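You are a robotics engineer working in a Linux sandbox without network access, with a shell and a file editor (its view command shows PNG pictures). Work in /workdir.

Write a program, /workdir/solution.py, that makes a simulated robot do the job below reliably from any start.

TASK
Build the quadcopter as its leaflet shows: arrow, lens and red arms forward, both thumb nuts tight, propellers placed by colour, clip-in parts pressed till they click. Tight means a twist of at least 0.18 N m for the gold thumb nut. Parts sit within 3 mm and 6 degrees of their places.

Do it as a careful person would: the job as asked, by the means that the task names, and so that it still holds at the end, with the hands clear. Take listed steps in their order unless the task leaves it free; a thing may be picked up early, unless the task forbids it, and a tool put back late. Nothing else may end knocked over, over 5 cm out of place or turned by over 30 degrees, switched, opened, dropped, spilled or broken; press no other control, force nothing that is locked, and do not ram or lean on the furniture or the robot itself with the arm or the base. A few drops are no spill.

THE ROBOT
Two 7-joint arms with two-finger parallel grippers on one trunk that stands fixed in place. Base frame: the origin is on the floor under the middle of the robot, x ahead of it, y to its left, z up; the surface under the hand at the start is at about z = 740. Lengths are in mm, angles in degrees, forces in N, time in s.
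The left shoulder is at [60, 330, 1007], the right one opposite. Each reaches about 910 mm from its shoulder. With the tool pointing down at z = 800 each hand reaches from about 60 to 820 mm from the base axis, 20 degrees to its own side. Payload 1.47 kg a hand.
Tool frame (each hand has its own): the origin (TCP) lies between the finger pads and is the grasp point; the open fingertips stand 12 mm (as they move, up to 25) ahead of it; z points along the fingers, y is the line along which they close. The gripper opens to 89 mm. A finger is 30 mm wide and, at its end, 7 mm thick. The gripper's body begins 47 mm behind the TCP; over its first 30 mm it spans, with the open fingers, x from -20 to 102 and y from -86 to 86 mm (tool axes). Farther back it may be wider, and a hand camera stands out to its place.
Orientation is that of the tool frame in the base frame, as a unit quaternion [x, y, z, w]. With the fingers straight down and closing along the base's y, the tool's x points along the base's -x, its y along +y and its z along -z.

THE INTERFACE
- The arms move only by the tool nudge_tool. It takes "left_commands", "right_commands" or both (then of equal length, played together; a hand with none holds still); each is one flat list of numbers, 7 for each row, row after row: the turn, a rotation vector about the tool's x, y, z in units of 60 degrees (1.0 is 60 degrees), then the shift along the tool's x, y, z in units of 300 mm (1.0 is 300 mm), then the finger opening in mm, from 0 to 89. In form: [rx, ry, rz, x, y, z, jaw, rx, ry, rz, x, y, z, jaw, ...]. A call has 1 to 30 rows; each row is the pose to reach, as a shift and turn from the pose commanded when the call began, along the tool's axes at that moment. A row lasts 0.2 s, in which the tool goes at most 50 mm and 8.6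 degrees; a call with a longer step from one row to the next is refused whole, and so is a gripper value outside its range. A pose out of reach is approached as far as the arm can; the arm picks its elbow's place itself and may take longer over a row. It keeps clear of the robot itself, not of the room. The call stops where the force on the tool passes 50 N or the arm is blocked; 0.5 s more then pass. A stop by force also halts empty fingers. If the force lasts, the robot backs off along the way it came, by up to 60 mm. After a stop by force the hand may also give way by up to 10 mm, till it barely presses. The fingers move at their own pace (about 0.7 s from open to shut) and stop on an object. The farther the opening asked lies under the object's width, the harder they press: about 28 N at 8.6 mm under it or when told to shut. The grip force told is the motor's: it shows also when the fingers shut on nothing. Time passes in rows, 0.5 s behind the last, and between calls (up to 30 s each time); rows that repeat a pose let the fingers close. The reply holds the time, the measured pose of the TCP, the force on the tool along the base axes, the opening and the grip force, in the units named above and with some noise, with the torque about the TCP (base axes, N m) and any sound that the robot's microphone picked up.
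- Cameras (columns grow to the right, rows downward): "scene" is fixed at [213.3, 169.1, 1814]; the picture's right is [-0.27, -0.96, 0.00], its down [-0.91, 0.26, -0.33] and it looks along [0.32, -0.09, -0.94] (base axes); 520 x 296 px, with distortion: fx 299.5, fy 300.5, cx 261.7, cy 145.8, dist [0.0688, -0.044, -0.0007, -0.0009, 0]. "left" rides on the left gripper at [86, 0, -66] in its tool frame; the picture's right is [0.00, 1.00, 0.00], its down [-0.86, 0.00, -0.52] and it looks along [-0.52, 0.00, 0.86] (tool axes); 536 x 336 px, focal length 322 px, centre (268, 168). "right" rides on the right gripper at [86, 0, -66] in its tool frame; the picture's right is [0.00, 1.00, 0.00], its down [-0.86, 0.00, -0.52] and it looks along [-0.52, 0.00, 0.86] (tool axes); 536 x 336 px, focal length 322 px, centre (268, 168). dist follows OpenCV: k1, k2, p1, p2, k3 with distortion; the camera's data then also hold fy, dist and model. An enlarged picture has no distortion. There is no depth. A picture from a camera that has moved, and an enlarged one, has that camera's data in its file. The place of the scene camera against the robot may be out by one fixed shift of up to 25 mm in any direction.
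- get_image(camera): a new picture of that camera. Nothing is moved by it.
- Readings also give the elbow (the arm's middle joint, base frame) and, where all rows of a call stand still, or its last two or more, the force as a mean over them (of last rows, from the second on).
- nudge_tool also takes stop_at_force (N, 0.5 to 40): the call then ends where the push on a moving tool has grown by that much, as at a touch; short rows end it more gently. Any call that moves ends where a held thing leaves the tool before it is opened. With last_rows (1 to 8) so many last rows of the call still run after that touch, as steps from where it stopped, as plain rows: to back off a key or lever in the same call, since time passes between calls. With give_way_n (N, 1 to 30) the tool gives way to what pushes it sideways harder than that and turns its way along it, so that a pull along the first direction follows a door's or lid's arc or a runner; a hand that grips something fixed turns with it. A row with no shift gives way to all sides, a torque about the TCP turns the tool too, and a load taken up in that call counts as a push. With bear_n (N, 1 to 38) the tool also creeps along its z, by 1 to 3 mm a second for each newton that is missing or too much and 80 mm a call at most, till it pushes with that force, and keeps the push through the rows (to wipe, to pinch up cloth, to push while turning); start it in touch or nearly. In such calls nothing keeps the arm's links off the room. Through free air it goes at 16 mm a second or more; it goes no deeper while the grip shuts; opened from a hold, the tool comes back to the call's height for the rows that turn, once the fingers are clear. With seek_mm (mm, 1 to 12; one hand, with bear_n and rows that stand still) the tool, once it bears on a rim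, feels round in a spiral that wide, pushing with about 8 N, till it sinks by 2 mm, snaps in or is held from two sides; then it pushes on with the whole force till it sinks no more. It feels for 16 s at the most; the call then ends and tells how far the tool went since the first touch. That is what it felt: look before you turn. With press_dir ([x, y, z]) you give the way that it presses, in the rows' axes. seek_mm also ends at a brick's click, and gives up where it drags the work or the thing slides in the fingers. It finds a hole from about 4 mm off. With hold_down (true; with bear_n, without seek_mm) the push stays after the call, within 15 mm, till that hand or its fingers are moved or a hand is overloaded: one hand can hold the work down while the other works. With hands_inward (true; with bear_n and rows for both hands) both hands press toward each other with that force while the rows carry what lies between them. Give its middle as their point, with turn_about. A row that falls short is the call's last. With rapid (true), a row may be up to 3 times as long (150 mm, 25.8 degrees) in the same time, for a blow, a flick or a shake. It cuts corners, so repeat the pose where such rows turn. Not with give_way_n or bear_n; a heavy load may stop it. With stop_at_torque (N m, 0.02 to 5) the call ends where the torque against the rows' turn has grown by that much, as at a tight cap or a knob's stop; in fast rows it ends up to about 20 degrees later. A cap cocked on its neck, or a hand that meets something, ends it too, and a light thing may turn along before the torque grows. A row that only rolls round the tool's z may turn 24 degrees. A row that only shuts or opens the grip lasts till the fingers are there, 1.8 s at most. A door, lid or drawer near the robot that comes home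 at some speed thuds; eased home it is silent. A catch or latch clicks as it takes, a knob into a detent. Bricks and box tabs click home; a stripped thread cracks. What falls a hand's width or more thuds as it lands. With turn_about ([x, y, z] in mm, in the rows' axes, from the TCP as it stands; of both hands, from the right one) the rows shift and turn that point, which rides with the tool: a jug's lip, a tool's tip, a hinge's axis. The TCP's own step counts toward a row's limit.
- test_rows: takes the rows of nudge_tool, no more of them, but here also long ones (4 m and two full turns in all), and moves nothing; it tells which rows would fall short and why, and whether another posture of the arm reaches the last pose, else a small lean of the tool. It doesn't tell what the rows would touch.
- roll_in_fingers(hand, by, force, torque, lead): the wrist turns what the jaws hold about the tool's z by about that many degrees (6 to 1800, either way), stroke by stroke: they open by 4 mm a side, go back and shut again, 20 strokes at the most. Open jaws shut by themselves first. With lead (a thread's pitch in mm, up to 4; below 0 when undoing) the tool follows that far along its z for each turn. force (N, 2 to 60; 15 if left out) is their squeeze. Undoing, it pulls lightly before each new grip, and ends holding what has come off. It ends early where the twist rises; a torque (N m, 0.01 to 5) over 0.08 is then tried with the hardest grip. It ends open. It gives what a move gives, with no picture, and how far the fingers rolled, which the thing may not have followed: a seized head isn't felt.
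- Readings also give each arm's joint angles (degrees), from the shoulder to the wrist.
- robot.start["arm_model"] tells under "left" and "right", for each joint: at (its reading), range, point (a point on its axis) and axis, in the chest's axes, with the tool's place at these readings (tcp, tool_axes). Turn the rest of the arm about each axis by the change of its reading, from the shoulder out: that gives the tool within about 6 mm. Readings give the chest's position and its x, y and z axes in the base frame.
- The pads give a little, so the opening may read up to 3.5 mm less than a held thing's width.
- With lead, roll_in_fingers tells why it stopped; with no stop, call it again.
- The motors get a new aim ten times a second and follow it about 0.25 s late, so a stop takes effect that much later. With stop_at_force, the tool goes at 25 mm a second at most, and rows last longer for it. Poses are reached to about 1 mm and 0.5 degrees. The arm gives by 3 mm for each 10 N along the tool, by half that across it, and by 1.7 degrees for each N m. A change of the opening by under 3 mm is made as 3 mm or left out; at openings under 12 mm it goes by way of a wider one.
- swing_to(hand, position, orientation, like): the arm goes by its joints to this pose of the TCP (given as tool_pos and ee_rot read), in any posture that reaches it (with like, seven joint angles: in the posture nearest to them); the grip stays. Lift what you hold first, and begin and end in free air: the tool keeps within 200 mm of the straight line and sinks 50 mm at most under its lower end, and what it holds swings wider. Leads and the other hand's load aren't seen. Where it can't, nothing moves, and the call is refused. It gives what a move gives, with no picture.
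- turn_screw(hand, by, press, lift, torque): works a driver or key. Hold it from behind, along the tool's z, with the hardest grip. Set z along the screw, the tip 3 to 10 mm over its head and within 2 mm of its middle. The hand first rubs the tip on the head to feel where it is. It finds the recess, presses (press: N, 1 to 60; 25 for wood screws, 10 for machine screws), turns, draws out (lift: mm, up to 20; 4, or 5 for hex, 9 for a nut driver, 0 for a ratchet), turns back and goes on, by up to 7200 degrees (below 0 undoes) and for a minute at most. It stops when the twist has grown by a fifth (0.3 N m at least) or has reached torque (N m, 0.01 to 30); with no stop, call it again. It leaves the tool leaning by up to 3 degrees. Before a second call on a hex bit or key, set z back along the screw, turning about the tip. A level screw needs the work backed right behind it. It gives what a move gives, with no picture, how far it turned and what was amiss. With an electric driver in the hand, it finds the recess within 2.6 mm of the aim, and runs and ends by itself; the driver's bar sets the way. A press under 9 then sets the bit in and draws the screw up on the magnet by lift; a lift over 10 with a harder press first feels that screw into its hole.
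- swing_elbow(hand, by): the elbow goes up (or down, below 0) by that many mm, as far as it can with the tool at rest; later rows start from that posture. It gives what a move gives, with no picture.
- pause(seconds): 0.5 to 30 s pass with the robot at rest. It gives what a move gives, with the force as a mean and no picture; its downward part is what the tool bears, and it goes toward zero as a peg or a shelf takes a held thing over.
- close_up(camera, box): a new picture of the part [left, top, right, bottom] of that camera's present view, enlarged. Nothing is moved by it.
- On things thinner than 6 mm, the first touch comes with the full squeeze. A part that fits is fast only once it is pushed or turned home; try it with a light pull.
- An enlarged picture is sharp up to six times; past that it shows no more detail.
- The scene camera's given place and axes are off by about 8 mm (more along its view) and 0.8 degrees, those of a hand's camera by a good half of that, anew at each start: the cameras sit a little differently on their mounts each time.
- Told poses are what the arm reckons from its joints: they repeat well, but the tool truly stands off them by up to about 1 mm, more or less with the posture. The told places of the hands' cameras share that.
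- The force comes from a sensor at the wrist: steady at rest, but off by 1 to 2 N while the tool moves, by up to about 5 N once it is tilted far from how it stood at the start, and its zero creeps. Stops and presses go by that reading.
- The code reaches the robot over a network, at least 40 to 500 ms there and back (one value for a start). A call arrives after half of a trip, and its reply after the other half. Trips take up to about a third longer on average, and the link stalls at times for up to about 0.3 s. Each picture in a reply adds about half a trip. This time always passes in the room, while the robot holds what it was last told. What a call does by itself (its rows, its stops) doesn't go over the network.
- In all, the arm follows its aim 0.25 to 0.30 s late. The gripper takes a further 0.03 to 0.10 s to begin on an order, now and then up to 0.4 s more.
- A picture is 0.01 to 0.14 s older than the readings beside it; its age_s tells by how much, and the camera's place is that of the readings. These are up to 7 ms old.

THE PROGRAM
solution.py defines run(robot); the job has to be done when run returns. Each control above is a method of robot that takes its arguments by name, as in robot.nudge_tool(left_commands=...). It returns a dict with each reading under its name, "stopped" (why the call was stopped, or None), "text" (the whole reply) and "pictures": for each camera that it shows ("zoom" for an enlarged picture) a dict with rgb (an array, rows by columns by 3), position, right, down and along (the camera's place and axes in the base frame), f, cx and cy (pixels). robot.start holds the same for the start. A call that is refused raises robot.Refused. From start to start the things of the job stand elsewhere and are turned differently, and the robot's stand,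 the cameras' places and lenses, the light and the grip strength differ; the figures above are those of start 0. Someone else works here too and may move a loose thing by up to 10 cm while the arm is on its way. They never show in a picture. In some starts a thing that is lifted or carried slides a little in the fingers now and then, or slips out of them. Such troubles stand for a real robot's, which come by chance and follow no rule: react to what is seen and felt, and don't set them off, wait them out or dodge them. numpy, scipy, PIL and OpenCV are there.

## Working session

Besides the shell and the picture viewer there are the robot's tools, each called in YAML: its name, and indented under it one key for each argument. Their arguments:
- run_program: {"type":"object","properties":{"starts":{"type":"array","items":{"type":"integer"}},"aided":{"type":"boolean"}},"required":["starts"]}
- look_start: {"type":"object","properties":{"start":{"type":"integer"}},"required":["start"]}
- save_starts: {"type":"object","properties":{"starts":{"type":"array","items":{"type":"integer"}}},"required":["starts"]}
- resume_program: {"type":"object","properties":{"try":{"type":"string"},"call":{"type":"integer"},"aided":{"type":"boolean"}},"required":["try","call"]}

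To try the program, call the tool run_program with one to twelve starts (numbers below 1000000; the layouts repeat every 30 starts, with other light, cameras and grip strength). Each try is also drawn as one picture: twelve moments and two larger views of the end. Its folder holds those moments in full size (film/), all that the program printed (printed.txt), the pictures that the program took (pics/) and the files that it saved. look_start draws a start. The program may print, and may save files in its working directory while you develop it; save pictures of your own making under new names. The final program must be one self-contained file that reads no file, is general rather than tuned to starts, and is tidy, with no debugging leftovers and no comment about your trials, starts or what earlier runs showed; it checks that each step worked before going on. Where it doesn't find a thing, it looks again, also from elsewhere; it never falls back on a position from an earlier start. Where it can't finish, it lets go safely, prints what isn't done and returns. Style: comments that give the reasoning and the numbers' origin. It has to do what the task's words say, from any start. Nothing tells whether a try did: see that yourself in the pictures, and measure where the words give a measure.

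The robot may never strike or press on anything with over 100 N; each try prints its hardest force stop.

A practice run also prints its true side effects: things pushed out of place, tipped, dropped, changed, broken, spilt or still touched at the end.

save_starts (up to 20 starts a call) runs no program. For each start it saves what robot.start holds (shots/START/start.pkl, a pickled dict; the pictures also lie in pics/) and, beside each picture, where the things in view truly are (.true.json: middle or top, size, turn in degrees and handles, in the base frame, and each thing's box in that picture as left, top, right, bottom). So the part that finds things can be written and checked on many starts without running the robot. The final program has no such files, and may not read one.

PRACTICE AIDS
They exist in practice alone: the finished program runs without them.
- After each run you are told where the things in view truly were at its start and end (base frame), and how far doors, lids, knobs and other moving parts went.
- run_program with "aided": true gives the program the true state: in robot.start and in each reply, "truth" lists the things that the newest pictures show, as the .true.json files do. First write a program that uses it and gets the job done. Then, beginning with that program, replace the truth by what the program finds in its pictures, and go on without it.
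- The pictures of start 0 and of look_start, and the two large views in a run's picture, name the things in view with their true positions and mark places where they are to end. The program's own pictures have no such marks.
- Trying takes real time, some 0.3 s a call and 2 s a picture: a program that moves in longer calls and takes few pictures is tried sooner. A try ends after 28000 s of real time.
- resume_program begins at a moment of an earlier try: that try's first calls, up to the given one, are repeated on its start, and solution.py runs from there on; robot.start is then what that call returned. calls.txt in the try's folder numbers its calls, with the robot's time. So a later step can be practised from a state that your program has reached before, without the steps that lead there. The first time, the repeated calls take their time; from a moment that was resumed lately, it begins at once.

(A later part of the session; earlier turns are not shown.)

```bash
cd /workdir; cat src/h_job.py
```

```text
# ---------------------------------------------------------------------------
# The job
# ---------------------------------------------------------------------------
class Step:
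    """One part to mount.

    seat: its pose in the hub's frame. entry: how far over the seat it first meets what guides it.
    clips: whether it clicks. lean: how far the tool may lean meanwhile.
    """

    def __init__(self, name, kind, seat, entry, clips, lean=25):
        self.name, self.kind, self.entry, self.clips, self.lean = name, kind, entry, clips, lean
        # Push fits take up to 30 N. The other parts slide on, and a nut takes its thread, at 5 N or so.
        self.push = 35 if clips else 9
        self.bases = ARMS if kind in PROPELLERS else [PLATE] if kind is BATTERY else [HUB]  # what it goes on
        # Heights are known to within 2 mm, so a part that gets this low is surely in its guide.
        self.rim = max(entry - 3, 4)
        self.hover = max(entry + 14, 45 - seat[2, 3])  # how far over the seat it is aimed: clear of its guide and the pins
        turns = kind.folds or 24
        self.seats = [seat @ turn(Z, 360 * k / turns) for k in range(turns)]


CORNERS = {"front right": 45, "front left": 135, "rear left": 225, "rear right": 315}
# In the leaflet's order. The propellers lie across their arms, where the fingers have most room.
STEPS = (
    [Step("flight controller", CONTROLLER, shift(z=12), 5.3, True)]
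    + [Step(corner + " arm", RED_ARM if "front" in corner else WHITE_ARM, turn(Z, angle) @ shift(100), 17, False)
       for corner, angle in CORNERS.items()]
    + [Step("top plate", PLATE, shift(z=34), 14.5, False)]
    + [Step(end + " thumb nut", NUT, shift(0, y, 37), 11.5, False) for end, y in (("front", 56), ("rear", -56))]
    + [Step("battery", BATTERY, shift(z=37), 11, True), Step("GPS mast", MAST, shift(0, -87, 12), 21, True, 70),
       Step("nose camera", CAMERA, shift(0, 90, 12), 9.5, True)]
    + [Step(corner + " propeller", kind, turn(Z, CORNERS[corner]) @ shift(150, 0, 52.4) @ turn(Z, 90), 9.6, True)
       for corner, kind in (("front right", ORANGE), ("rear left", ORANGE), ("front left", GREEN), ("rear right", GREEN))])

THREAD, LEAD = 4.8, 0.8  # a nut takes its thread this far over its seat, and goes down this much a turn
# N m. The task asks for 0.18, and the wrist's reading is good to about 0.02.
TIGHT, TIGHT_ENOUGH = 0.28, 0.21
TRIES = 12
# Where a part is tried when it stands on the rim of its seat, in mm toward the camera and
# sideways. A seat catches a part from about 1.2 mm off, and depth is what a picture tells worst.
GROPES = [(0, 0), (1.5, 0), (-1.5, 0), (0, 1.5), (0, -1.5), (3, 0), (-3, 0), (1.5, 1.5), (-1.5, -1.5), (1.5, -1.5), (-1.5, 1.5)]
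# Spots over which six pictures, each about 720 by 450 mm, cover the bench; and others between them.
FIRST_LOOKS = [(420, 350), (740, 380), (720, 40), (480, -20), (420, -350), (740, -380)]
SECOND_LOOKS = [(x, y) for y, xs in ((450, (380, 600, 800)), (170, (760, 560, 340)),
                                     (-170, (340, 560, 760)), (-480, (800, 600, 380))) for x in xs]


class Builder(Worker):
    # -- getting ready --

    def get_to_know(self):
        """Surveys the bench and calibrates both cameras on the hub plate."""
        bench, self.bench.things = self.bench, []
        by_hand = self.overview(FIRST_LOOKS)
        for hand, pictures in by_hand.items():
            hand.grey = bench_grey(pictures)
            for picture in pictures:
                picture.balance(hand.grey)
        pictures = sum(by_hand.values(), [])
        bench.find_leaflets(pictures)
        bench.take_stock(pictures, [HUB], together=False)
        if not bench.all_of(HUB):
            bench.take_stock(sum(self.overview(SECOND_LOOKS, 330).values(), []), [HUB], together=False)
        if not bench.all_of(HUB):
            raise Trouble("the hub plate is nowhere to be seen")
        levels = []
        for hand in (self.rig.right, self.rig.left):
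            views = self.views(hand, bench.hub, [(330, -110, 22), (210, -50, 30), (230, 10, 12), (420, 60, 15), (220, 120, 30)])
            hand.correction, T, count = calibrate(views, HUB, bench.hub.T)
            if count < 3:
                raise Trouble("the hub plate didn't show clearly enough")
            bench.move_hub(T)
            levels.append(T[2, 3])
            for picture in by_hand[hand]:
                picture.camera = picture.told @ hand.correction
        bench.level = np.mean(levels)
        bench.find_leaflets(pictures)
        bench.take_stock(pictures, BOARDS + PARTS)
        if bench.missing():
            bench.take_stock(sum(self.overview(SECOND_LOOKS, 330).values(), []), BOARDS + PARTS)
        bench.find_foreign(pictures)
        self.ready = True

    def look_again(self):
        """A new survey. What is missing then is sought on top of other things, and from nearer and other places."""
        bench = self.bench
        pictures = sum(self.overview(FIRST_LOOKS).values(), [])
        bench.refresh(pictures)
        # A poor fit may be a chance likeness; it is believed only when no more pictures are to be had.
        bench.take_stock(pictures, PARTS, 0.6)
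        if bench.missing():
            near = self.views(self.nearest_hand(bench.hub.middle), bench.hub, [(330, 0, 0), (300, -60, 25), (300, 60, 25)], 130)
            bench.fit_core(near, 3)
            self.look_on_seat(near)
            bench.take_stock(near + pictures, PARTS, 0.6, perched=True)
        if bench.missing():
            pictures = sum(self.overview(SECOND_LOOKS, 330).values(), [])
            bench.refresh(pictures)
            bench.take_stock(pictures, PARTS, 0.6)
            bench.take_stock(near + pictures, PARTS, perched=True)
        if bench.missing():
            bench.duds = []

    def look_on_seat(self, pictures):
        """A part that slipped on its way down may have dropped right into its guide."""
        bench = self.bench
        for step in self.undone()[:1]:
            thing = Thing(step.kind, bench.hub.T @ step.seats[0])
            thing.step, thing.home, thing.seat = step, step.seats[0], step.seats[0]
            if step.kind in bench.missing() and not bench.mounted(step) and self.over_seat(thing, pictures, 0.6)[0]:
                bench.things.append(thing)

    def clear(self, site):
        """Moves the loose parts out of the way of a quadcopter built there."""
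        self.bench.kept_free = [(step.kind.shape, site @ step.seats[0]) for step in STEPS] + [(HUB.shape, site)]
        for thing in self.planner.in_the_way(site):
            self.move_aside(thing)

    def move_aside(self, thing):
        """Lays a loose part on a free spot, or else gets it into the open; tells whether either could be done."""
        pictures = self.locate(thing, self.nearest_hand(thing.middle))
        pick = self.planner.any_pick(thing)
        if pick:
            self.take(pick, pictures)
            self.lay_aside(pick.hand)
        return bool(pick) or self.work_loose(thing)

    def settle_hub(self):
        """Draws the hub plate to where both hands reach all of the finished quadcopter."""
        planner, hub = self.planner, self.bench.hub
        site = planner.site()
        if site is None:
            return
        self.clear(site)
        for pick in itertools.islice(planner.picks(hub, self.rig.hands), 40):
            goals = sorted((site, site @ turn(Z, 180)), key=lambda T: abs(pick.hand.roll(T @ pick.grasp.T)))
            goals = [T for T in goals if planner.can_set(pick.hand, T @ pick.grasp.T, pick.grasp.pinch.width, hub)]
            if goals:
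                self.take(pick, [])
                self.put_down(pick.hand, goals[0])
                return self.find_hub(self.views(pick.hand, hub, [(260, 0, 18)]), 4)
        raise Trouble("the hub plate can't be taken")

    # -- one part --

    def fetch(self, step):
        """Ends with a part in a hand, held so that it can go to its seat; returns that hand."""
        bench, planner, kind = self.bench, self.planner, step.kind
        for _ in range(5):
            if not bench.loose(kind):
                raise Trouble(f"no {kind.name} is in sight")
            plans = {thing: planner.direct(thing, step, self.rig.hands) for thing in bench.loose(kind)}
            thing = min(plans, key=lambda thing: (plans[thing].cost if plans[thing] else 50) - 100 * thing.seen - 200 * bench.perched(thing))
            pictures = self.locate(thing, plans[thing].hand if plans[thing] else self.nearest_hand(thing.middle))
            direct = planner.direct(thing, step, self.rig.hands)
            relay = None if direct and direct.cost < 5 else planner.relay(thing, kind.rests[:1])
            if relay and direct and (thing.laid or relay.cost > direct.cost - 1):
                relay = None
            pick = relay or direct or planner.handover(thing, step)
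            rest = np.argmax(kind.rests @ thing.T[2, :3])
            if pick is None:
                # It may at least be brought to a better rest, or to a better place.
                pick = relay = rest > 1 and planner.relay(thing, kind.rests[:rest]) or planner.any_pick(thing)
            if pick is None:
                if not self.work_loose(thing) and not any(self.move_aside(other) for other in bench.neighbours(thing)):
                    raise Trouble(f"the fingers can't get at the {kind.name}")
                continue
            self.take(pick, pictures)
            hand = pick.hand if pick in (relay, direct) else self.hand_over(pick.hand, step)
            # Which way an arrow or a label faces is sure only once it has been seen from above.
            sure = rest == 0 or kind not in (CONTROLLER, BATTERY)
            if sure and pick is not relay and self.seat_of(hand, step) is not None:
                return hand
            self.lay_aside(hand, step)
            thing.laid = True
        raise Trouble(f"no good hold was found on the {kind.name}")

    def seat_of(self, hand, step):
        """The seat to which the held part can go as it is held, or None."""
        tool, pinch = inv(hand.load.T), hand.load.pinch
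        if not pinch.firm or lean_of(tool) > step.lean + 12:
            return None
        # Should the fingertips land on the seat's rim just before the part is home, a fingertip does the rest.
        return self.planner.seat_for(hand, shift(z=2.5) @ tool, pinch.width, step, spare=-1.5)

    def aim(self, hand, step, seat):
        """Looks at the held part and its seat in one picture, so that the camera's errors cancel."""
        bench, load = self.bench, hand.load
        over = bench.hub.T @ seat @ inv(load.T)
        # Right over its motor, a propeller and the fingers would hide the shaft.
        aside = min((28, -28), key=lambda mm: abs(hand.arm.span(over @ shift(y=mm)) - 480)) * (step.kind in PROPELLERS)
        hover = pose(over[:3, 1] * aside + Z * step.hover) @ over
        if gap(hand.tool, hover)[0] < 60:
            hand.follow([shift(z=max(0, hover[2, 3] - hand.tool[2, 3])) @ hand.tool, hover], mm=15)
        else:
            self.travel(hand, hover)
        picture = hand.picture()
        if not self.check_load(hand, picture) or self.seat_of(hand, step) is None:
            raise Trouble(f"the {step.kind.name} has shifted in the fingers")
        picture.hands.append((step.kind.shape, picture.tool @ load.T))
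        hand.tool = picture.tool
        base = self.find_base(step, picture)
        return base.T @ inv(base.home) @ seat

    def find_base(self, step, picture):
        """Measures the part on which a step's seat is."""
        bench = self.bench
        base = min((thing for thing in bench.built() if thing.kind in step.bases), key=lambda thing: gap(thing.seat, step.seats[0])[0])
        found = bench.fit_core([picture], 2) and base.kind not in ARMS
        # The top plate hides nearly all of the hub; then the arms show that this hasn't moved.
        witnesses = [base] + [thing for thing in bench.built() if thing.kind in ARMS and step.kind is PLATE]
        if not any(bench.fit_mounted(thing, [picture]) for thing in witnesses) and not found:
            raise Trouble("the quadcopter isn't where it was")
        return base

    def push(self, hand, home, force, rim=np.inf):
        """Lowers the tool from free air and presses, till a click, that force or 5 mm under the height home.

        More than rim over home it presses lightly only. Returns how far over home it got.
        """
        zero, clicks, guarded, trace = hand.force, self.rig.clicks, False, []
        for _ in range(40):
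            load, height = hand.force - zero, hand.tool[2, 3] - home
            trace.append('%.1f:%.0f' % (height, load[2]))
            if self.rig.clicks > clicks or height < -4.5 or load[2] > (min(force, 11) if height > rim else force):
                break
            # After a touch the hand gives way till it barely presses, so a plain step has to follow.
            guarded = not guarded and load[2] < 1.2 and height > 1
            if guarded:
                hand.follow([shift(z=-height - 3) @ hand.tool], mm=3, stop_at_force=3)
            else:
                # The arm gives 0.15 mm to a newton from the side; most of that is given up at each step.
                hand.nudge([shift(*0.1 * load[:2], -1.5) @ hand.tool] * 2)
        log('PUSH', *trace, 'CLICK' * (self.rig.clicks - clicks), load)
        # The spring is taken out of the arm, all but 4 N, or it would plunge when the fingers open.
        hand.nudge([shift(*0.1 * load[:2], 0.28 * max(0, load[2] - 4)) @ hand.tool] * 2)
        return height

    def insert(self, hand, step):
        """Takes the held part to its seat and presses it on."""
        load, clicks = hand.load, self.rig.clicks
        seat = self.seat_of(hand, step)
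        for ahead, aside in GROPES:
            place = self.aim(hand, step, seat)
            goal = place @ inv(load.T)
            goal = pose(carry(turn(Z, yaw_of(goal)), (ahead, aside, 0))) @ goal
            hand.follow([shift(z=step.entry + 12) @ goal, shift(z=step.entry + 5) @ goal], mm=8, stop_at_force=5)
            if gap(hand.tool, shift(z=step.entry + 5) @ goal)[0] > 3:
                raise Trouble(f"something is in the way of the {step.name}")
            height = self.push(hand, goal[2, 3], step.push, step.rim)
            self.mind_load(hand)
            if height < step.rim or self.rig.clicks > clicks:
                break
        else:
            raise Trouble(f"the {step.name} didn't go onto its seat")
        thing = load.thing
        thing.T, thing.step, thing.home, thing.seat = place, step, seat, inv(self.bench.hub.T) @ place
        self.bench.things.append(thing)
        self.let_go(hand, load.pinch.width)
        thing.fast = self.rig.clicks > clicks if step.clips else abs(height) < 2.5 and step.kind is not NUT
        self.rise(hand)
        return thing

    def over_seat(self, thing, pictures, least=0.4):
        """Whether that share of a part's outline shows over its seat; and the pose that fits best."""
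        # A nut waits on its thread, and a part that hasn't clicked may stand anywhere in its guide.
        heights = [THREAD] if thing.kind is NUT and not thing.rolled else np.arange(0, 1 if thing.fast else thing.step.rim, 3.0)
        for picture in pictures:
            picture.blockers = self.bench.hiders(thing)
        fit = max((fit_pose(thing.kind.shape, shift(z=up) @ thing.T, pictures, stiffness(2, 1.5, thing.anchor), (3, 2, 1, 0.7))
                   for up in heights), key=lambda fit: fit.merit)
        off = inv(thing.T) @ fit.T
        miss = carry(off, thing.anchor) - thing.anchor
        near = norm(miss[:2]) < 2.5 and miss[2] < heights[-1] + 3.5 and angle_between(off[:3, 2], Z) < 6
        return near and fit.share > least, fit.T

    def verify(self, thing):
        """Makes sure by sight that a part stands over its seat."""
        hand = min(self.rig.hands, key=lambda hand: hand.parked)
        # A glance from where the hand is will do if the part was felt to go on; else it takes two views.
        if (thing.fast or thing.kind is NUT) and not hand.parked:
            pictures = [self.picture_of(hand, None)]
            if self.bench.fit_core(pictures, 2) and self.over_seat(thing, pictures)[0]:
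                return
        pictures = self.views(hand, thing, [(230, -45, 25), (230, 45, 35)], 90)
        self.find_hub(pictures)
        seated, T = self.over_seat(thing, pictures)
        if not seated:
            thing.T = T
            self.unseat(thing)

    def unseat(self, thing):
        """A part that isn't on its seat counts as loose again, and will be picked up anew."""
        name, thing.step, thing.seat, thing.fast = thing.step.name, None, None, False
        raise Trouble(f"the {name} isn't on its seat")

    def press_on(self, thing, force):
        """Presses on a mounted part with shut fingers; returns how far over its seat it stands."""
        plan = self.planner.fingertip(thing)
        if plan is None:
            raise Trouble(f"no fingertip gets at the {thing.step.name}")
        (hand, T), was = plan, thing.T
        hand.jaw = 0.0
        self.travel(hand, shift(z=45) @ T)
        base = self.find_base(thing.step, self.picture_of(hand, None))
        T = base.T @ inv(base.home) @ thing.home @ inv(was) @ T
        self.slide(hand, shift(z=35) @ T)
        height = self.push(hand, T[2, 3], force, thing.step.rim + 2)
        self.rise(hand)
        return height

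    def tighten(self, nut):
        """One hand holds the hub, or it would turn along; the other runs the nut down."""
        turner, over, pick = self.planner.on_nut(nut)
        turner.jaw = NUT.shape.high[0] * 2 + 12
        self.travel(turner, shift(z=35) @ over)
        self.grip(pick, [], alone=False)
        left = max(0, THREAD - nut.rolled / 360 * LEAD)
        picture = self.picture_of(turner, carry(nut.T, NUT.shape.points), nut)
        fit = fit_pose(NUT.shape, shift(z=left) @ nut.T, [picture], stiffness(0.5, (1.5, 1.5, 0.3)), (3, 2, 1, 0.7))
        if fit.share < 0.35:
            raise Trouble("the thumb nut isn't on its stud")
        over = shift(*(fit.T - nut.T)[:2, 3]) @ over
        self.slide(turner, shift(z=left) @ over, slow=True)
        twists = []
        for _ in range(6):
            # The fingers follow the nut down, but no farther than its seat.
            lead = LEAD * np.clip((turner.tool[2, 3] - over[2, 3]) / 2, 0.05, 1)
            reply = self.rig.call("roll_in_fingers", hand=turner.name, by=1800, force=15, torque=TIGHT, lead=float(lead))
            nut.rolled += abs(reply.get("fingers rolled", 0))
            log('ROLL', rel(over, turner.tool), reply[turner.name + '_torque'], reply['stopped'], pick.hand.force, nut.rolled)
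            # Weak fingers slip short of the twist asked for; the reply then tells how much they gave.
            told = re.search(r"about ([\d.]+) N m", reply["stopped"] or "")
            if reply["stopped"]:
                twists.append(TIGHT if "torque asked" in reply["stopped"] else float(told[1]) if told else 0.0)
                if twists[-1] in (0, TIGHT) or len(twists) > 2:
                    break
        self.let_go(turner, 28)
        self.let_go(pick.hand, pick.grasp.pinch.width)
        self.rise(turner)
        self.park(pick.hand)
        if max(twists, default=0) < TIGHT_ENOUGH:
            raise Trouble("the thumb nut didn't come tight")
        # A twist that rises after far too few turns may be a jam.
        if nut.rolled < 0.6 * 360 * THREAD / LEAD and self.press_on(nut, 4) > 2.5:
            raise Trouble("the thumb nut is stuck over its seat")
        nut.fast = True

    def mount(self, step):
        thing = self.bench.mounted(step)
        if thing is None:
            self.clear(self.bench.hub.T)
            thing = self.insert(self.fetch(step), step)
        if not (step.clips and thing.fast):
            self.verify(thing)
        if step.kind is NUT:
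            self.tighten(thing)
        elif not thing.fast:
            clicks = self.rig.clicks
            height = self.press_on(thing, step.push)
            thing.fast = self.rig.clicks > clicks if step.clips else abs(height) < 2.5
            if not thing.fast:
                self.unseat(thing)

    def inspect(self):
        """Every clip that was heard to take has to hold still."""
        clipped = [thing for thing in self.bench.built() if thing.step and thing.step.clips]
        for thing in reversed(clipped):
            if self.rig.clicks < len(clipped) and thing.kind is not CONTROLLER:
                self.verify(thing)
                self.press_on(thing, thing.step.push)

    def askew(self, arm, pictures):
        """How many mm a mounted arm's motor stands to the left of its place; 0 if it doesn't show."""
        return carry(inv(arm.home) @ arm.seat, MOTOR)[1] if self.bench.fit_mounted(arm, pictures) else 0.0

    def turn_back(self, arm):
        """Turns a mounted arm to the middle of its play. The plate may clamp it, so the hub is held."""
        pick, hold = self.planner.on_beam(arm)
        if hold is None:
            return
        hand = pick.hand
        hand.jaw = pick.grasp.opening(pick.spare)
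        self.travel(hand, arm.T @ pick.T @ shift(z=-APPROACH))
        self.grip(hold, [], alone=False)
        self.grip(pick, [], alone=False)
        # The pads and both of the robot's arms give, so the arm is measured anew after each turn.
        for _ in range(4):
            pictures = [self.picture_of(hand, None)]
            aside = self.askew(arm, pictures) if self.bench.fit_core(pictures, 2, least=40) else 0.0
            log('ASIDE', aside, hand.force)
            if not 0.8 < abs(aside) < 8:
                break
            angle = np.degrees(aside / (ROOT[0] - MOTOR[0]))
            hand.follow([turned_about(hand.tool, carry(arm.T, ROOT), turn(Z, angle))], mm=1.5, stop_at_force=12)
        self.empty_hands()
        self.park(self.rig.other(hand))

    def straighten(self, mm):
        """The arms have play on their pins, and the nuts work them askew. Each gets two tries to come within mm."""
        bench = self.bench
        arms = 2 * [thing for thing in bench.built() if thing.kind in ARMS]
        while arms:
            pictures = self.views(self.nearest_hand(bench.hub.middle), bench.hub, [(340, -90, 10), (340, 90, 10)], 110)
            self.find_hub(pictures)
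            aside = {arm: abs(self.askew(arm, pictures)) for arm in dict.fromkeys(arms)}
            log('ARMS', np.round(list(aside.values()), 1))
            worst = max(aside, key=aside.get)
            if aside[worst] < mm:
                return
            arms.remove(worst)
            self.turn_back(worst)

    # -- when something goes wrong --

    def empty_hands(self):
        for hand in self.rig.hands:
            load = hand.load
            if load and load.thing in self.bench.things:
                self.let_go(hand, load.pinch.width)
        for hand in self.rig.hands:
            self.rise(hand)
        for hand in self.rig.hands:
            if hand.load:
                self.lay_aside(hand)

    def persist(self, action, *arguments, tries=TRIES):
        """Tries an action again and again, each time with empty hands and after a fresh look."""
        for self.attempt in range(tries):
            try:
                if self.attempt:
                    self.empty_hands()
                    if self.ready:
                        self.look_again()
                action(*arguments)
                return True
            except Exception as trouble:  # also a refused call, or a fit that has nothing to go by
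                print(f"Trouble: {trouble}.")
        return False

    def undone(self):
        return [step for step in STEPS if not getattr(self.bench.mounted(step), "fast", False)]

    def build(self):
        going = self.persist(self.get_to_know) and self.persist(self.settle_hub)
        return self.go_on(going)

    def go_on(self, going=True):
        # The last check may find a part gone from its seat; there is a second round for that.
        for first in (True, False):
            for step in self.undone():
                going = going and self.persist(self.mount, step)
                # The hub's ends are still free to be held now. Of the 3 mm that a propeller may be off,
                # 1 mm is kept for the error of the measurement.
                if going and step.name == "rear thumb nut":
                    self.persist(self.straighten, 2, tries=4)
            if going and first:
                self.persist(self.straighten, 2.8, tries=2)
            going = going and self.persist(self.inspect)
        self.ready = False
        self.persist(self.stand_back)
        return self.undone()

    def stand_back(self):
        self.empty_hands()
        for hand in self.rig.hands:
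            self.park(hand)


def run(robot):
    undone = Builder(robot).build()
    print("Not done: " + ", ".join(step.name for step in undone) + "." if undone else "The quadcopter is built.")
```

```bash
cd /workdir; cat src/f_plans.py
```

```text
# ---------------------------------------------------------------------------
# Choosing grasps and places
# ---------------------------------------------------------------------------
CLEAR = 115.0  # nothing on the bench stands higher than this, the built mast (97 mm) included
# Height of the TCP over a nut's underside while it is turned: the fingertips then pass 2.5 mm
# over the battery's frame, which stands 11 mm high.
NUT_GRIP = 13.5 + tip_reach(26)
SWEPT = Shape([("body", prism(circle(100), -46, 25)), ("body", prism(circle(216), -300, -46))])  # by a rolling hand
# The middle lines of the finished quadcopter, in the hub's frame.
SPINE = np.array([carry(turn(Z, a), (r, 0, 0)) for a in range(45, 360, 90) for r in range(0, 151, 15)]
                 + [(0, y, 0) for y in range(-105, 106, 15)])
# The height at which a fingertip presses, if not the top: on an arm's root, and inside the plate's frame.
PRESS_LEVEL = {RED_ARM: 34, WHITE_ARM: 34, PLATE: 3}
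MEETING_SPOTS = np.array([(540, 0), (470, 0), (600, 0), (540, 140), (540, -140), (450, 220), (450, -220)])
APPROACH = 55.0  # length of the straight, slow way in to a grasp


class Grasp:
    """A pose of the tool in a part's frame, on one of its pinches."""

    def __init__(self, kind, pinch, T, cost):
        self.kind, self.pinch, self.T, self.cost = kind, pinch, T, cost
        self.shut = whole_hand(round(pinch.width))

    def opening(self, spare):
        return min(89, round(self.pinch.width) + 2 * spare)

    def fits(self):
        """Whether nothing but the pads would touch the part."""
        return all(room(whole_hand(self.opening(spare)), self.T, [(self.kind.shape, np.eye(4))], 1) > 0.4 for spare in (1, 5))


@functools.lru_cache(maxsize=None)
def grasps_of(kind, aside=0):
    """All ways to take a kind: each pinch, from all round it, at several depths, either way round.

    The pinch lies aside mm from the pads' middle line.
    """
    grasps = []
    for pinch in kind.pinches:
        first = -Z if abs(pinch.across[2]) < 0.5 else X
        for angle in np.arange(0, 360, 7.5):
            along = carry(turn(pinch.across, angle), first)
            half = np.abs(along) @ pinch.half
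            for overlap, y, x in itertools.product((15, 11.5, 8.7, 6.5, 5), (pinch.across, -pinch.across), {aside, -aside}):
                if overlap < 2 * half + 7:
                    T = pose(pinch.middle, np.c_[np.cross(y, along), y, along]) @ shift(x, 0, overlap - half - tip_reach(pinch.width))
                    grasps.append(Grasp(kind, pinch, T, pinch.cost + 0.05 * max(0, 12 - overlap) ** 2 + aside / 5))
    return grasps, np.array([grasp.T for grasp in grasps]), np.array([grasp.cost for grasp in grasps])


def lean_of(T):
    """Degrees by which the fingers of one or many tool poses point away from straight down."""
    return np.degrees(np.arccos(np.clip(-T[..., 2, 2], -1, 1)))


def lowest_tip(grasps, tools):
    """The height of the fingertips' lowest corner for each grasp, from its tool pose."""
    tips = np.array([tip_reach(grasp.pinch.width) for grasp in grasps])
    return tools[:, 2, 3] + tips * tools[:, 2, 2] - 15 * np.abs(tools[:, 2, 0])


def laying_cost(kind, up, aside=0):
    """What each grasp costs when the part is laid on the bench with it, in that rest."""
    grasps, local, _ = grasps_of(kind, aside)
    tools = lying(kind, up, 0, 0, 0, 0) @ local
    lays = (lean_of(tools) < 80) & (np.abs(tools[:, 2, 1]) < 0.2) & (lowest_tip(grasps, tools) > 1.2)
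    return np.where(lays, 0.02 * lean_of(tools), np.inf)


def levelled(kind, T):
    """A round part's pose with its y level, so that one of its pinches closes level."""
    if kind.folds or abs(T[2, 2]) > 0.999:
        return T
    return T @ turn(Z, heading(T[2, :3]))


class Pick:
    """A grasp that a hand can make on a thing where it lies.

    spare is the gap to each open finger. T is the tool's pose in the thing's frame; it differs
    from the grasp's where the fingers come askew and turn the thing square as they shut.
    """

    def __init__(self, hand, thing, grasp, T, spare, cost):
        self.hand, self.thing, self.grasp, self.T, self.spare, self.cost = hand, thing, grasp, T, spare, cost


class Planner:
    def __init__(self, rig, bench):
        self.rig, self.bench = rig, bench
        self.failed = []  # (hand, tool pose) at which a grasp has gone wrong

    def above(self, hand, T, bodies):
        """The pose in free air over T, and its posture; bodies are what the tool carries, itself included."""
        rise = max(0, self.bench.level + CLEAR - min(lowest(shape, T @ local) for shape, local in bodies))
        inward = unit((hand.shoulder - T[:3, 3]) * (1, 1, 0))
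        for slant in (0, 0.5, 1, -0.5) if rise else (0,):
            high = pose(rise * (Z + slant * inward)) @ T
            joints = hand.arm.posture(high)
            if joints is not None and all(self.bench.behind(shape, high @ local) > 5 for shape, local in bodies):
                return high, joints
        return None

    def reaches(self, hand, T, shape):
        """Whether the hand can go to T, back from it along its fingers, and up from either."""
        back = T @ shift(z=-APPROACH)
        # On its way up the wrist passes the shoulder's height, and the elbow folds no closer than that.
        return all(hand.arm.span(P) > 255 and hand.arm.posture(P) is not None and self.above(hand, P, [(shape, np.eye(4))])
                   for P in (T, back))

    def picks(self, thing, hands, extra=0.0, skew=0, aside=0, budget=600):
        """The grasps that can be made on a thing, cheapest first. extra is a further cost for each grasp."""
        thing.T = levelled(thing.kind, thing.T)
        grasps, local, cost = grasps_of(thing.kind, aside)
        squared = turned_about(thing.T, thing.middle, turn(Z, skew))
        tools, lean = squared @ local, lean_of(squared @ local)
        corner = lowest_tip(grasps, tools)
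        cost = np.where((lean < 80) & (corner > self.bench.floor(thing.middle) - 7), cost + extra + 0.02 * lean + abs(skew) / 8, np.inf)
        cost[corner < self.bench.level + 1.5] = np.inf
        queue = []
        for hand in hands:
            stretch = norm(wrist_of(tools) - hand.shoulder)
            total = np.where(stretch < 722, cost + stretch / 1000, np.inf)
            # After a failure the same grasp is avoided, and to a lesser degree the same posture.
            for who, old in self.failed:
                total += 2.5 * (np.abs(tools - old)[:, :3] @ (1, 1, 1, 0.1) < 0.6).all(1)
                total += 1.5 * (who is hand) * (norm(wrist_of(tools) - wrist_of(old)) < 90)
            queue += [(total[i], len(queue) + i, hand, i) for i in np.flatnonzero(np.isfinite(total))]
        queue = [(total, n, hand, grasps[i]) for n, (total, _, hand, i) in enumerate(queue)]
        heapq.heapify(queue)
        while queue and budget:
            total, n, hand, entry = heapq.heappop(queue)
            if isinstance(entry, Pick):
                yield entry
                continue
            T = squared @ entry.T
            if not entry.fits or hand.arm.posture(T) is None:
                continue
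            budget -= 1
            least = self.bench.room(entry.shut, T, thing, enough=5)
            for spare in (8, 5, 3) if least > 1.2 else ():
                opened = whole_hand(entry.opening(spare))
                gaps = [self.bench.room(opened, T @ shift(z=-back), thing, enough=5) for back in (0, APPROACH / 2)]
                if min(gaps) > 1.2 and (not skew or room(opened, T, [thing.body]) > 1.5):
                    if self.reaches(hand, T, opened):
                        # Tight places and a wrist near its end stop cost more; it waits for its turn again.
                        total += 0.25 * (5 - min(gaps + [least])) + 0.15 * (8 - spare) + abs(hand.roll(T)) / 300
                        heapq.heappush(queue, (total, n, hand, Pick(hand, thing, entry, inv(thing.T) @ T, spare, total)))
                    break

    def can_set(self, hand, T, width, *but, spare=0.8):
        """Whether the hand can let go of something that wide at T."""
        shapes = [whole_hand(min(89, round(width) + wider)) for wider in (0, 8)]
        return (hand.arm.posture(T) is not None and all(self.bench.room(shape, T, *but, enough=spare + 1) > spare for shape in shapes)
                and self.reaches(hand, T, shapes[1]))

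    def seat_for(self, hand, tool, width, step, *but, spare=0.8):
        """Of the seats that are all right for a part, the one that suits the hand best; tool is in the part's frame."""
        hub, bodies = self.bench.hub.T, [(whole_hand(round(width)), np.eye(4)), (step.kind.shape, inv(tool))]
        for seat in sorted(step.seats, key=lambda seat: abs(hand.roll(hub @ seat @ tool))):
            T = hub @ seat @ tool
            if self.can_set(hand, T, width, *but, spare=spare) and self.above(hand, shift(z=step.hover) @ T, bodies):
                return seat
        return None

    def mounting_cost(self, step):
        """What each grasp costs when the part is pressed home with it."""
        grasps, local, _ = grasps_of(step.kind)
        lean = lean_of(local)
        firm = np.array([grasp.pinch.firm for grasp in grasps])
        cost = np.where(firm & (lean < step.lean + 1), 0.04 * lean, np.inf)
        if step.kind is MAST:
            # Only a camera on the side of the rod sees the rod's end, and only one that looks down sees the socket too.
            cost += 3 * ramp(lean, 45, 68)
            cost[local[:, 2, 0] > -0.3] = np.inf
        if step.kind is CAMERA:
            # From behind, the thumb nut hides its frame.
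            cost[local[:, 1, 0] < -0.5] = np.inf
        return cost

    def direct(self, thing, step, hands):
        """A pick after which the part can go straight to its seat."""
        for pick in itertools.islice(self.picks(thing, hands, self.mounting_cost(step)), 60):
            if self.seat_for(pick.hand, pick.grasp.T, pick.grasp.pinch.width, step, thing) is not None:
                return pick
        return None

    def free_spots(self, hand, kind, *but):
        """Places on the bare bench with room for a part and the fingers round it, handiest first."""
        others = self.bench.bodies(*but) + self.bench.kept_free
        taken = cKDTree(np.vstack([carry(T, shape.probes)[:, :2] for shape, T in others] + [self.bench.foreign]))
        spots = np.array([(x, hand.side * y) for x in range(250, 700, 20) for y in range(-200, 520, 20)], float)
        spare = np.minimum(taken.query(spots)[0] - 10, spots[:, 0] - self.bench.edge - 25) - kind.shape.radius
        cost = norm(spots - (400, hand.side * 230)) - 5 * np.minimum(spare, 45)
        good = [spots[i] for i in np.argsort(cost) if spare[i] > 5 and self.bench.floor(spots[i]) == self.bench.level]
        chosen = []
        for spot in good:
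            if len(chosen) < 4 and all(norm(spot - other) > 70 for other in chosen):
                chosen.append(spot)
        return chosen

    def rest_for(self, hand, thing, tool, width, rests, step=None, fall=0.4):
        """Where the hand can lay a part down, if possible so that it can then go straight to its seat.

        Where the fingertips reach lower than the part, it may be left to fall by so many mm.
        """
        kind, options, spots = thing.kind, [], self.free_spots(hand, thing.kind, thing)
        for number, up in enumerate(rests):
            if not kind.folds and abs(up[2]) < 0.99:
                # A round part lies on any side: take the one on which the fingers close level.
                side = unit(np.cross(tool[:3, 1], Z) if abs(tool[2, 1]) < 0.7 else tool[:3, 2] * (1, 1, 0))
                sides = [s * side * np.sqrt(1 - up[2] ** 2) + up[2] * Z for s in (-1, 1)]
            else:
                sides = [up]
            for up in sides:
                lift = max(0, 1.2 - lowest(whole_hand(round(width)), lying(kind, up, 0, 0, 0, 0) @ tool))
                if lean_of(swing(up, Z) @ tool) < 80 and lift <= fall:
                    for (rank, spot), yaw in itertools.product(enumerate(spots), range(0, 360, 30)):
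                        T = lying(kind, up, yaw, *spot, self.bench.level + lift)
                        options.append((10 * number + rank + abs(hand.roll(T @ tool)) / 180, len(options), T))
        feasible = (T for _, _, T in sorted(options)[:100] if self.can_set(hand, T @ tool, width, thing))
        best, least, was = None, np.inf, thing.T
        for T in itertools.islice(feasible, 14 if step else 1):
            thing.T = T
            onward = step and self.direct(thing, step, self.rig.hands)
            thing.T, cost = was, onward.cost if onward else 50
            if cost < least:
                best, least = T, cost
            if least < 4:
                break
        return best

    def relay(self, thing, rests):
        """A pick after which the part can be laid down nearby in one of these rests."""
        # In a tight place the fingers may have to come askew, or take the part with the pads' edge.
        for skew, aside in ((0, 0), (0, 5), (12, 0), (-12, 0), (0, 10), (24, 0), (-24, 0)):
            extra = np.min([laying_cost(thing.kind, up, aside) for up in rests], axis=0) if thing.kind is not MAST else 0.0
            for pick in itertools.islice(self.picks(thing, self.rig.hands, extra, skew, aside), 25):
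                if self.rest_for(pick.hand, thing, pick.grasp.T, pick.grasp.pinch.width, rests) is not None:
                    return pick
        return None

    def any_pick(self, thing):
        """A pick after which a part can be laid down in any rest; failing that, any at all; or None."""
        return self.relay(thing, thing.kind.rests) or next(self.picks(thing, self.rig.hands), None)

    def ways_out(self, thing):
        """The level shifts that take a part into the open, best first."""
        bench, shape, options = self.bench, thing.kind.shape, []
        before = room(*thing.body, bench.hiders(thing), 40)
        for angle in range(0, 360, 15):
            way = carry(turn(Z, angle), 45 * X)
            places = [pose(way * share) @ thing.T for share in (0.15, 0.3, 0.5, 0.75, 1)]
            after = room(shape, places[-1], bench.hiders(thing), 40)
            if (after > min(before + 4, 39) and bench.holds(thing.middle + 2 * way)
                    and all(room(shape, T, bench.bodies(thing)) > min(before, 0) - 2.5 for T in places)):
                options.append((-after, angle, way))
        return [way for _, _, way in sorted(options)]

    def sweeper(self, thing, T, way):
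        """A hand that can go that way from T with shut fingers, touching nothing but the part; or None."""
        shut = whole_hand(0)
        if any(self.bench.room(shut, pose(way * share) @ T, thing, enough=2) < 1.5 for share in (0, 0.3, 0.6, 1)):
            return None
        return next((hand for hand in self.rig.hands if abs(hand.roll(T)) < 120
                     and self.reaches(hand, T, shut) and self.reaches(hand, pose(way) @ T, shut)), None)

    def shove(self, thing):
        """A hand, its pose with shut fingers behind a part, and a way into the open; or None."""
        tips = (*thing.middle[:2], max(self.bench.floor(thing.middle), lowest(*thing.body)) + 3 + tip_reach(0))
        # Pushed at its far end, a long part may only swing round, so that is the last resort.
        for farthest, way in itertools.product((60, 130), self.ways_out(thing)):
            angle = heading(way)
            for aside, yaw in itertools.product((0, 6, -6, 12, -12), range(0, 360, 45)):
                poses = (tool_at(tips + carry(turn(Z, angle), (-back, aside, 0)), angle + yaw) for back in range(10, farthest, 3))
                T = next((T for T in poses if room(whole_hand(0), T, [thing.body]) > 2.5), None)
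                hand = T is not None and self.sweeper(thing, T, way)
                if hand:
                    return hand, T, way
        return None

    def drag(self, thing):
        """A hand, its pose with shut fingers on top of a part, and a way into the open; or None."""
        points = carry(thing.T, thing.kind.shape.points)
        top = points[points[:, 2] > points[:, 2].max() - 1].mean(0)
        # A round part rolls back under the fingertips, so these had best reach back along the way.
        for ahead, way, yaw in itertools.product((-8, 0, 8), self.ways_out(thing), (0, 180, 30, 210, -30, 150)):
            T = tool_at(top + Z * tip_reach(0) + carry(turn(Z, heading(way) + (yaw + 90) % 180 - 90), ahead * X), heading(way) + yaw)
            hand = self.sweeper(thing, shift(z=-2) @ T, way)
            if hand:
                return hand, T, way
        return None

    def tow(self, thing):
        """A pick on the quadcopter, and a way to draw it off a part that lies against it; or None."""
        bench, built = self.bench, self.bench.built()
        if room(*thing.body, [part.body for part in built], 40) > 30 or lowest(*thing.body) > bench.level + 6:
            return None
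        picks = [pick for kind in (PLATE, BATTERY, HUB) for part in built if part.kind is kind
                 for pick in itertools.islice(self.picks(part, self.rig.hands), 10) if pick.grasp.pinch.firm]
        for way in self.ways_out(thing):
            back = pose(-way)
            if (carry(back @ bench.hub.T, SPINE)[:, 0].min() > bench.edge + 15
                    and all(room(part.kind.shape, back @ part.T, bench.bodies(thing, *built)) > 4 for part in built)):
                for pick in picks:
                    if self.can_set(pick.hand, back @ pick.thing.T @ pick.T, pick.grasp.pinch.width, thing, *built):
                        return pick, -way
        return None

    def meeting(self, giver, thing, tool, width, step, gap=2.5, worst=np.inf):
        """How the other hand can take a part over: cost, grasp and the part's pose in the air, or None.

        gap is what has to stay between the hands; grasps that cost more than worst aren't tried.
        """
        kind, taker = thing.kind, self.rig.other(giver)
        grasps, local, cost = grasps_of(kind)
        # Failing a grasp that mounts the part, one that lays it down the right way up will do.
        cost = cost + np.minimum(self.mounting_cost(step), np.where(laying_cost(kind, kind.rests[0]) < 1, 4, np.inf))
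        cost[local[:, :3, 2] @ tool[:3, 2] > 0.2] = np.inf
        placed = 0
        for i in np.argsort(cost)[:600]:
            grasp = grasps[i]
            if cost[i] >= worst or placed > 5:
                break
            pairs = ((round(width), grasp.opening(6)), (round(width) + 10, grasp.opening(0)))
            if all(room(whole_hand(b), grasp.T, [(whole_hand(min(89, a)), tool)], 3) > gap for a, b in pairs) and grasp.fits:
                T, placed = self.meeting_place(giver, tool, taker, grasp.T), placed + 1
                if T is not None:
                    return cost[i], grasp, T
        return None

    def meeting_place(self, giver, given, taker, taken):
        """A pose of the part before the chest at which both hands come from their own sides."""
        left, right = (given, taken) if giver.side > 0 else (taken, given)
        apart, mean = unit(right[:3, 2] - left[:3, 2]), left[:3, 2] + right[:3, 2]
        level = swing(apart, Y)
        # If the part should fall, it is better off beside the quadcopter than on it.
        for x, y in sorted(MEETING_SPOTS, key=lambda spot: -min(220, norm(spot - self.bench.hub.T[:2, 3]))):
            options = []
            for angle in range(0, 360, 20):
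                T, postures = shift(x, y, self.bench.level + 260) @ turn(Y, angle) @ level, []
                for (hand, tool), back in itertools.product(((giver, given), (taker, taken)), (0, APPROACH + 60)):
                    postures.append(hand.arm.posture(T @ tool @ shift(z=-back)))
                    if postures[-1] is None or self.bench.behind(whole_hand(40), T @ tool @ shift(z=-back)) < 8:
                        break
                else:
                    ease = sum(np.abs(joints[[4, 6]]).sum() for joints in postures) / 600 + (T[:3, :3] @ mean)[2]
                    options.append((ease, len(options), T))
            if options:
                return min(options)[2]
        return None

    def handover(self, thing, step):
        """The pick after which the other hand can take the part over best."""
        tried, best, least = set(), None, np.inf
        for pick in itertools.islice(self.picks(thing, self.rig.hands), 300):
            if pick.cost > least:
                break
            grasp = pick.grasp
            alike = (grasp.pinch.width, *np.round([*grasp.pinch.middle, grasp.cost, lean_of(grasp.T) / 30], 0))
            if alike not in tried:
                tried.add(alike)
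                meeting = self.meeting(pick.hand, thing, grasp.T, grasp.pinch.width, step, worst=least - pick.cost)
                if meeting:
                    best, least = pick, pick.cost + meeting[0]
        return best

    def steadying(self, thing, worker, shape, at):
        """A pick on the hub's end that is far from a built part, clear of the hand that works there; or None."""
        holder, hub, options = self.rig.other(worker), self.bench.hub, []
        # The mast and the propellers stand beside the gripper's body, whose shape is known less well than the fingers'.
        spare = 6 if any(other.kind is MAST for other in self.bench.built()) else 1.5
        for grasp in grasps_of(HUB)[0]:
            T = hub.T @ grasp.T
            if grasp.pinch.middle[1] * thing.seat[1, 3] < 0 and lean_of(T) < 62:
                apart = norm(wrist_of(T) - wrist_of(at))
                options.append((grasp.cost + lean_of(T) / 30 - min(apart, 260) / 50 + abs(holder.roll(T)) / 180, len(options), grasp))
        for cost, _, grasp in sorted(options):
            T = hub.T @ grasp.T
            if (grasp.fits and room(whole_hand(grasp.opening(6)), T, [(shape, at)], 12) > 10
                    and all(self.can_set(holder, T @ shift(z=-back), grasp.opening(2), hub, spare=spare) for back in (0, 25))):
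                return Pick(holder, hub, grasp, grasp.T, 6, cost)
        return None

    def by_side(self, thing):
        """Both hands; first the one on whose side of the hub a built part is."""
        return sorted(self.rig.hands, key=lambda hand: -hand.side * (thing.middle - self.bench.hub.middle)[1])

    def on_nut(self, nut):
        """A hand, its pose over a nut, and the other hand's hold on the hub."""
        for hand in self.by_side(nut):
            # Half-way through its range, the wrist can roll either way.
            over = tool_at(carry(nut.T, (0, 0, NUT_GRIP)), heading(nut.middle - hand.shoulder))
            hold = self.reaches(hand, over, whole_hand(40)) and self.steadying(nut, hand, SWEPT, over)
            if hold:
                return hand, over, hold
        raise Trouble("the hands have no room to turn the nut and hold the quadcopter")

    def on_beam(self, arm):
        """A pick on a mounted arm's beam and the other hand's hold on the hub; either may be None."""
        grasps, local, _ = grasps_of(arm.kind)
        beam = np.array([grasp.pinch.width == 18 for grasp in grasps]) & (lean_of(local) < 25)
        # Best is a grasp far from the root, with the camera facing the hub.
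        pick = next(self.picks(arm, self.by_side(arm)[:1], np.where(beam, -local[:, 0, 3] / 20 - local[:, 0, 0], np.inf)), None)
        return pick, pick and self.steadying(arm, pick.hand, whole_hand(40), arm.T @ pick.T)

    def fingertip(self, thing):
        """A hand and its pose for pressing on the middle of a mounted part with shut fingers, or None."""
        top = carry(thing.T, thing.anchor + Z * PRESS_LEVEL.get(thing.kind, thing.kind.shape.high[2]))
        for hand in sorted(self.rig.hands, key=lambda hand: hand.parked):
            for roll in (0, 30, -30, 60, -60, 90, -90):
                T = tool_at(top + Z * tip_reach(0), heading(top - hand.shoulder) + roll)
                if self.bench.room(whole_hand(0), T, thing, enough=2) > 1 and self.reaches(hand, T, whole_hand(0)):
                    return hand, T
        return None

    def in_the_way(self, site):
        """The loose parts that lie where the quadcopter or the fingers beside it will be."""
        spine = cKDTree(carry(site, SPINE)[:, :2])
        return [thing for kind in PARTS for thing in self.bench.loose(kind)
                if spine.query(carry(thing.T, kind.shape.probes)[:, :2])[0].min() < 38]

    def site(self):
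        """Where to build: a pose of the hub at which both hands reach all four motors; None if it may stay."""
        bench, hub = self.bench, self.bench.hub
        motors = SPINE[norm(SPINE) > 149]
        trees = [(thing, cKDTree(carry(thing.T, thing.kind.shape.probes)[:, :2])) for thing in bench.things if thing is not hub]
        places = [pose((*hub.T[:2, 3], bench.level)) @ turn(Z, heading(hub.T[:3, 0]))]
        places += [shift(x, y, bench.level) @ turn(Z, yaw)
                   for x in range(340, 561, 20) for y in range(-120, 121, 20) for yaw in (0, -15, 15)]
        points = np.array([carry(T, SPINE)[:, :2] for T in places])
        ends = np.array([carry(T, motors)[:, :2] for T in places])
        stretch = np.max([norm(ends - hand.shoulder[:2]).max(1) for hand in self.rig.hands], axis=0)
        # A part that is dropped near the bench's edge might go over it.
        margin = points[..., 0].min(1) - bench.edge
        cost = np.where((stretch < 700) & (margin > 30), stretch / 200 + ramp(stretch, 660, 700) + 0.7 * ramp(margin, 100, 50), np.inf)
        # With the studs side by side, each hand turns the nut on its side while the other holds the far end.
        cost[0] += -0.5 if abs(hub.T[1, 1]) > 0.93 else np.inf
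        for thing, tree in trees:
            distance = tree.query(points)[0].min(1)
            # An arm's motor is 16 mm in radius, and the fingers beside an arm reach out 30 mm.
            cost += np.where(distance < 28, 100, 0) if thing.kind in BOARDS else 3 * (distance < 40) + ramp(distance, 70, 40)
        best = int(np.argmin(cost))
        return places[best] if best else None
```

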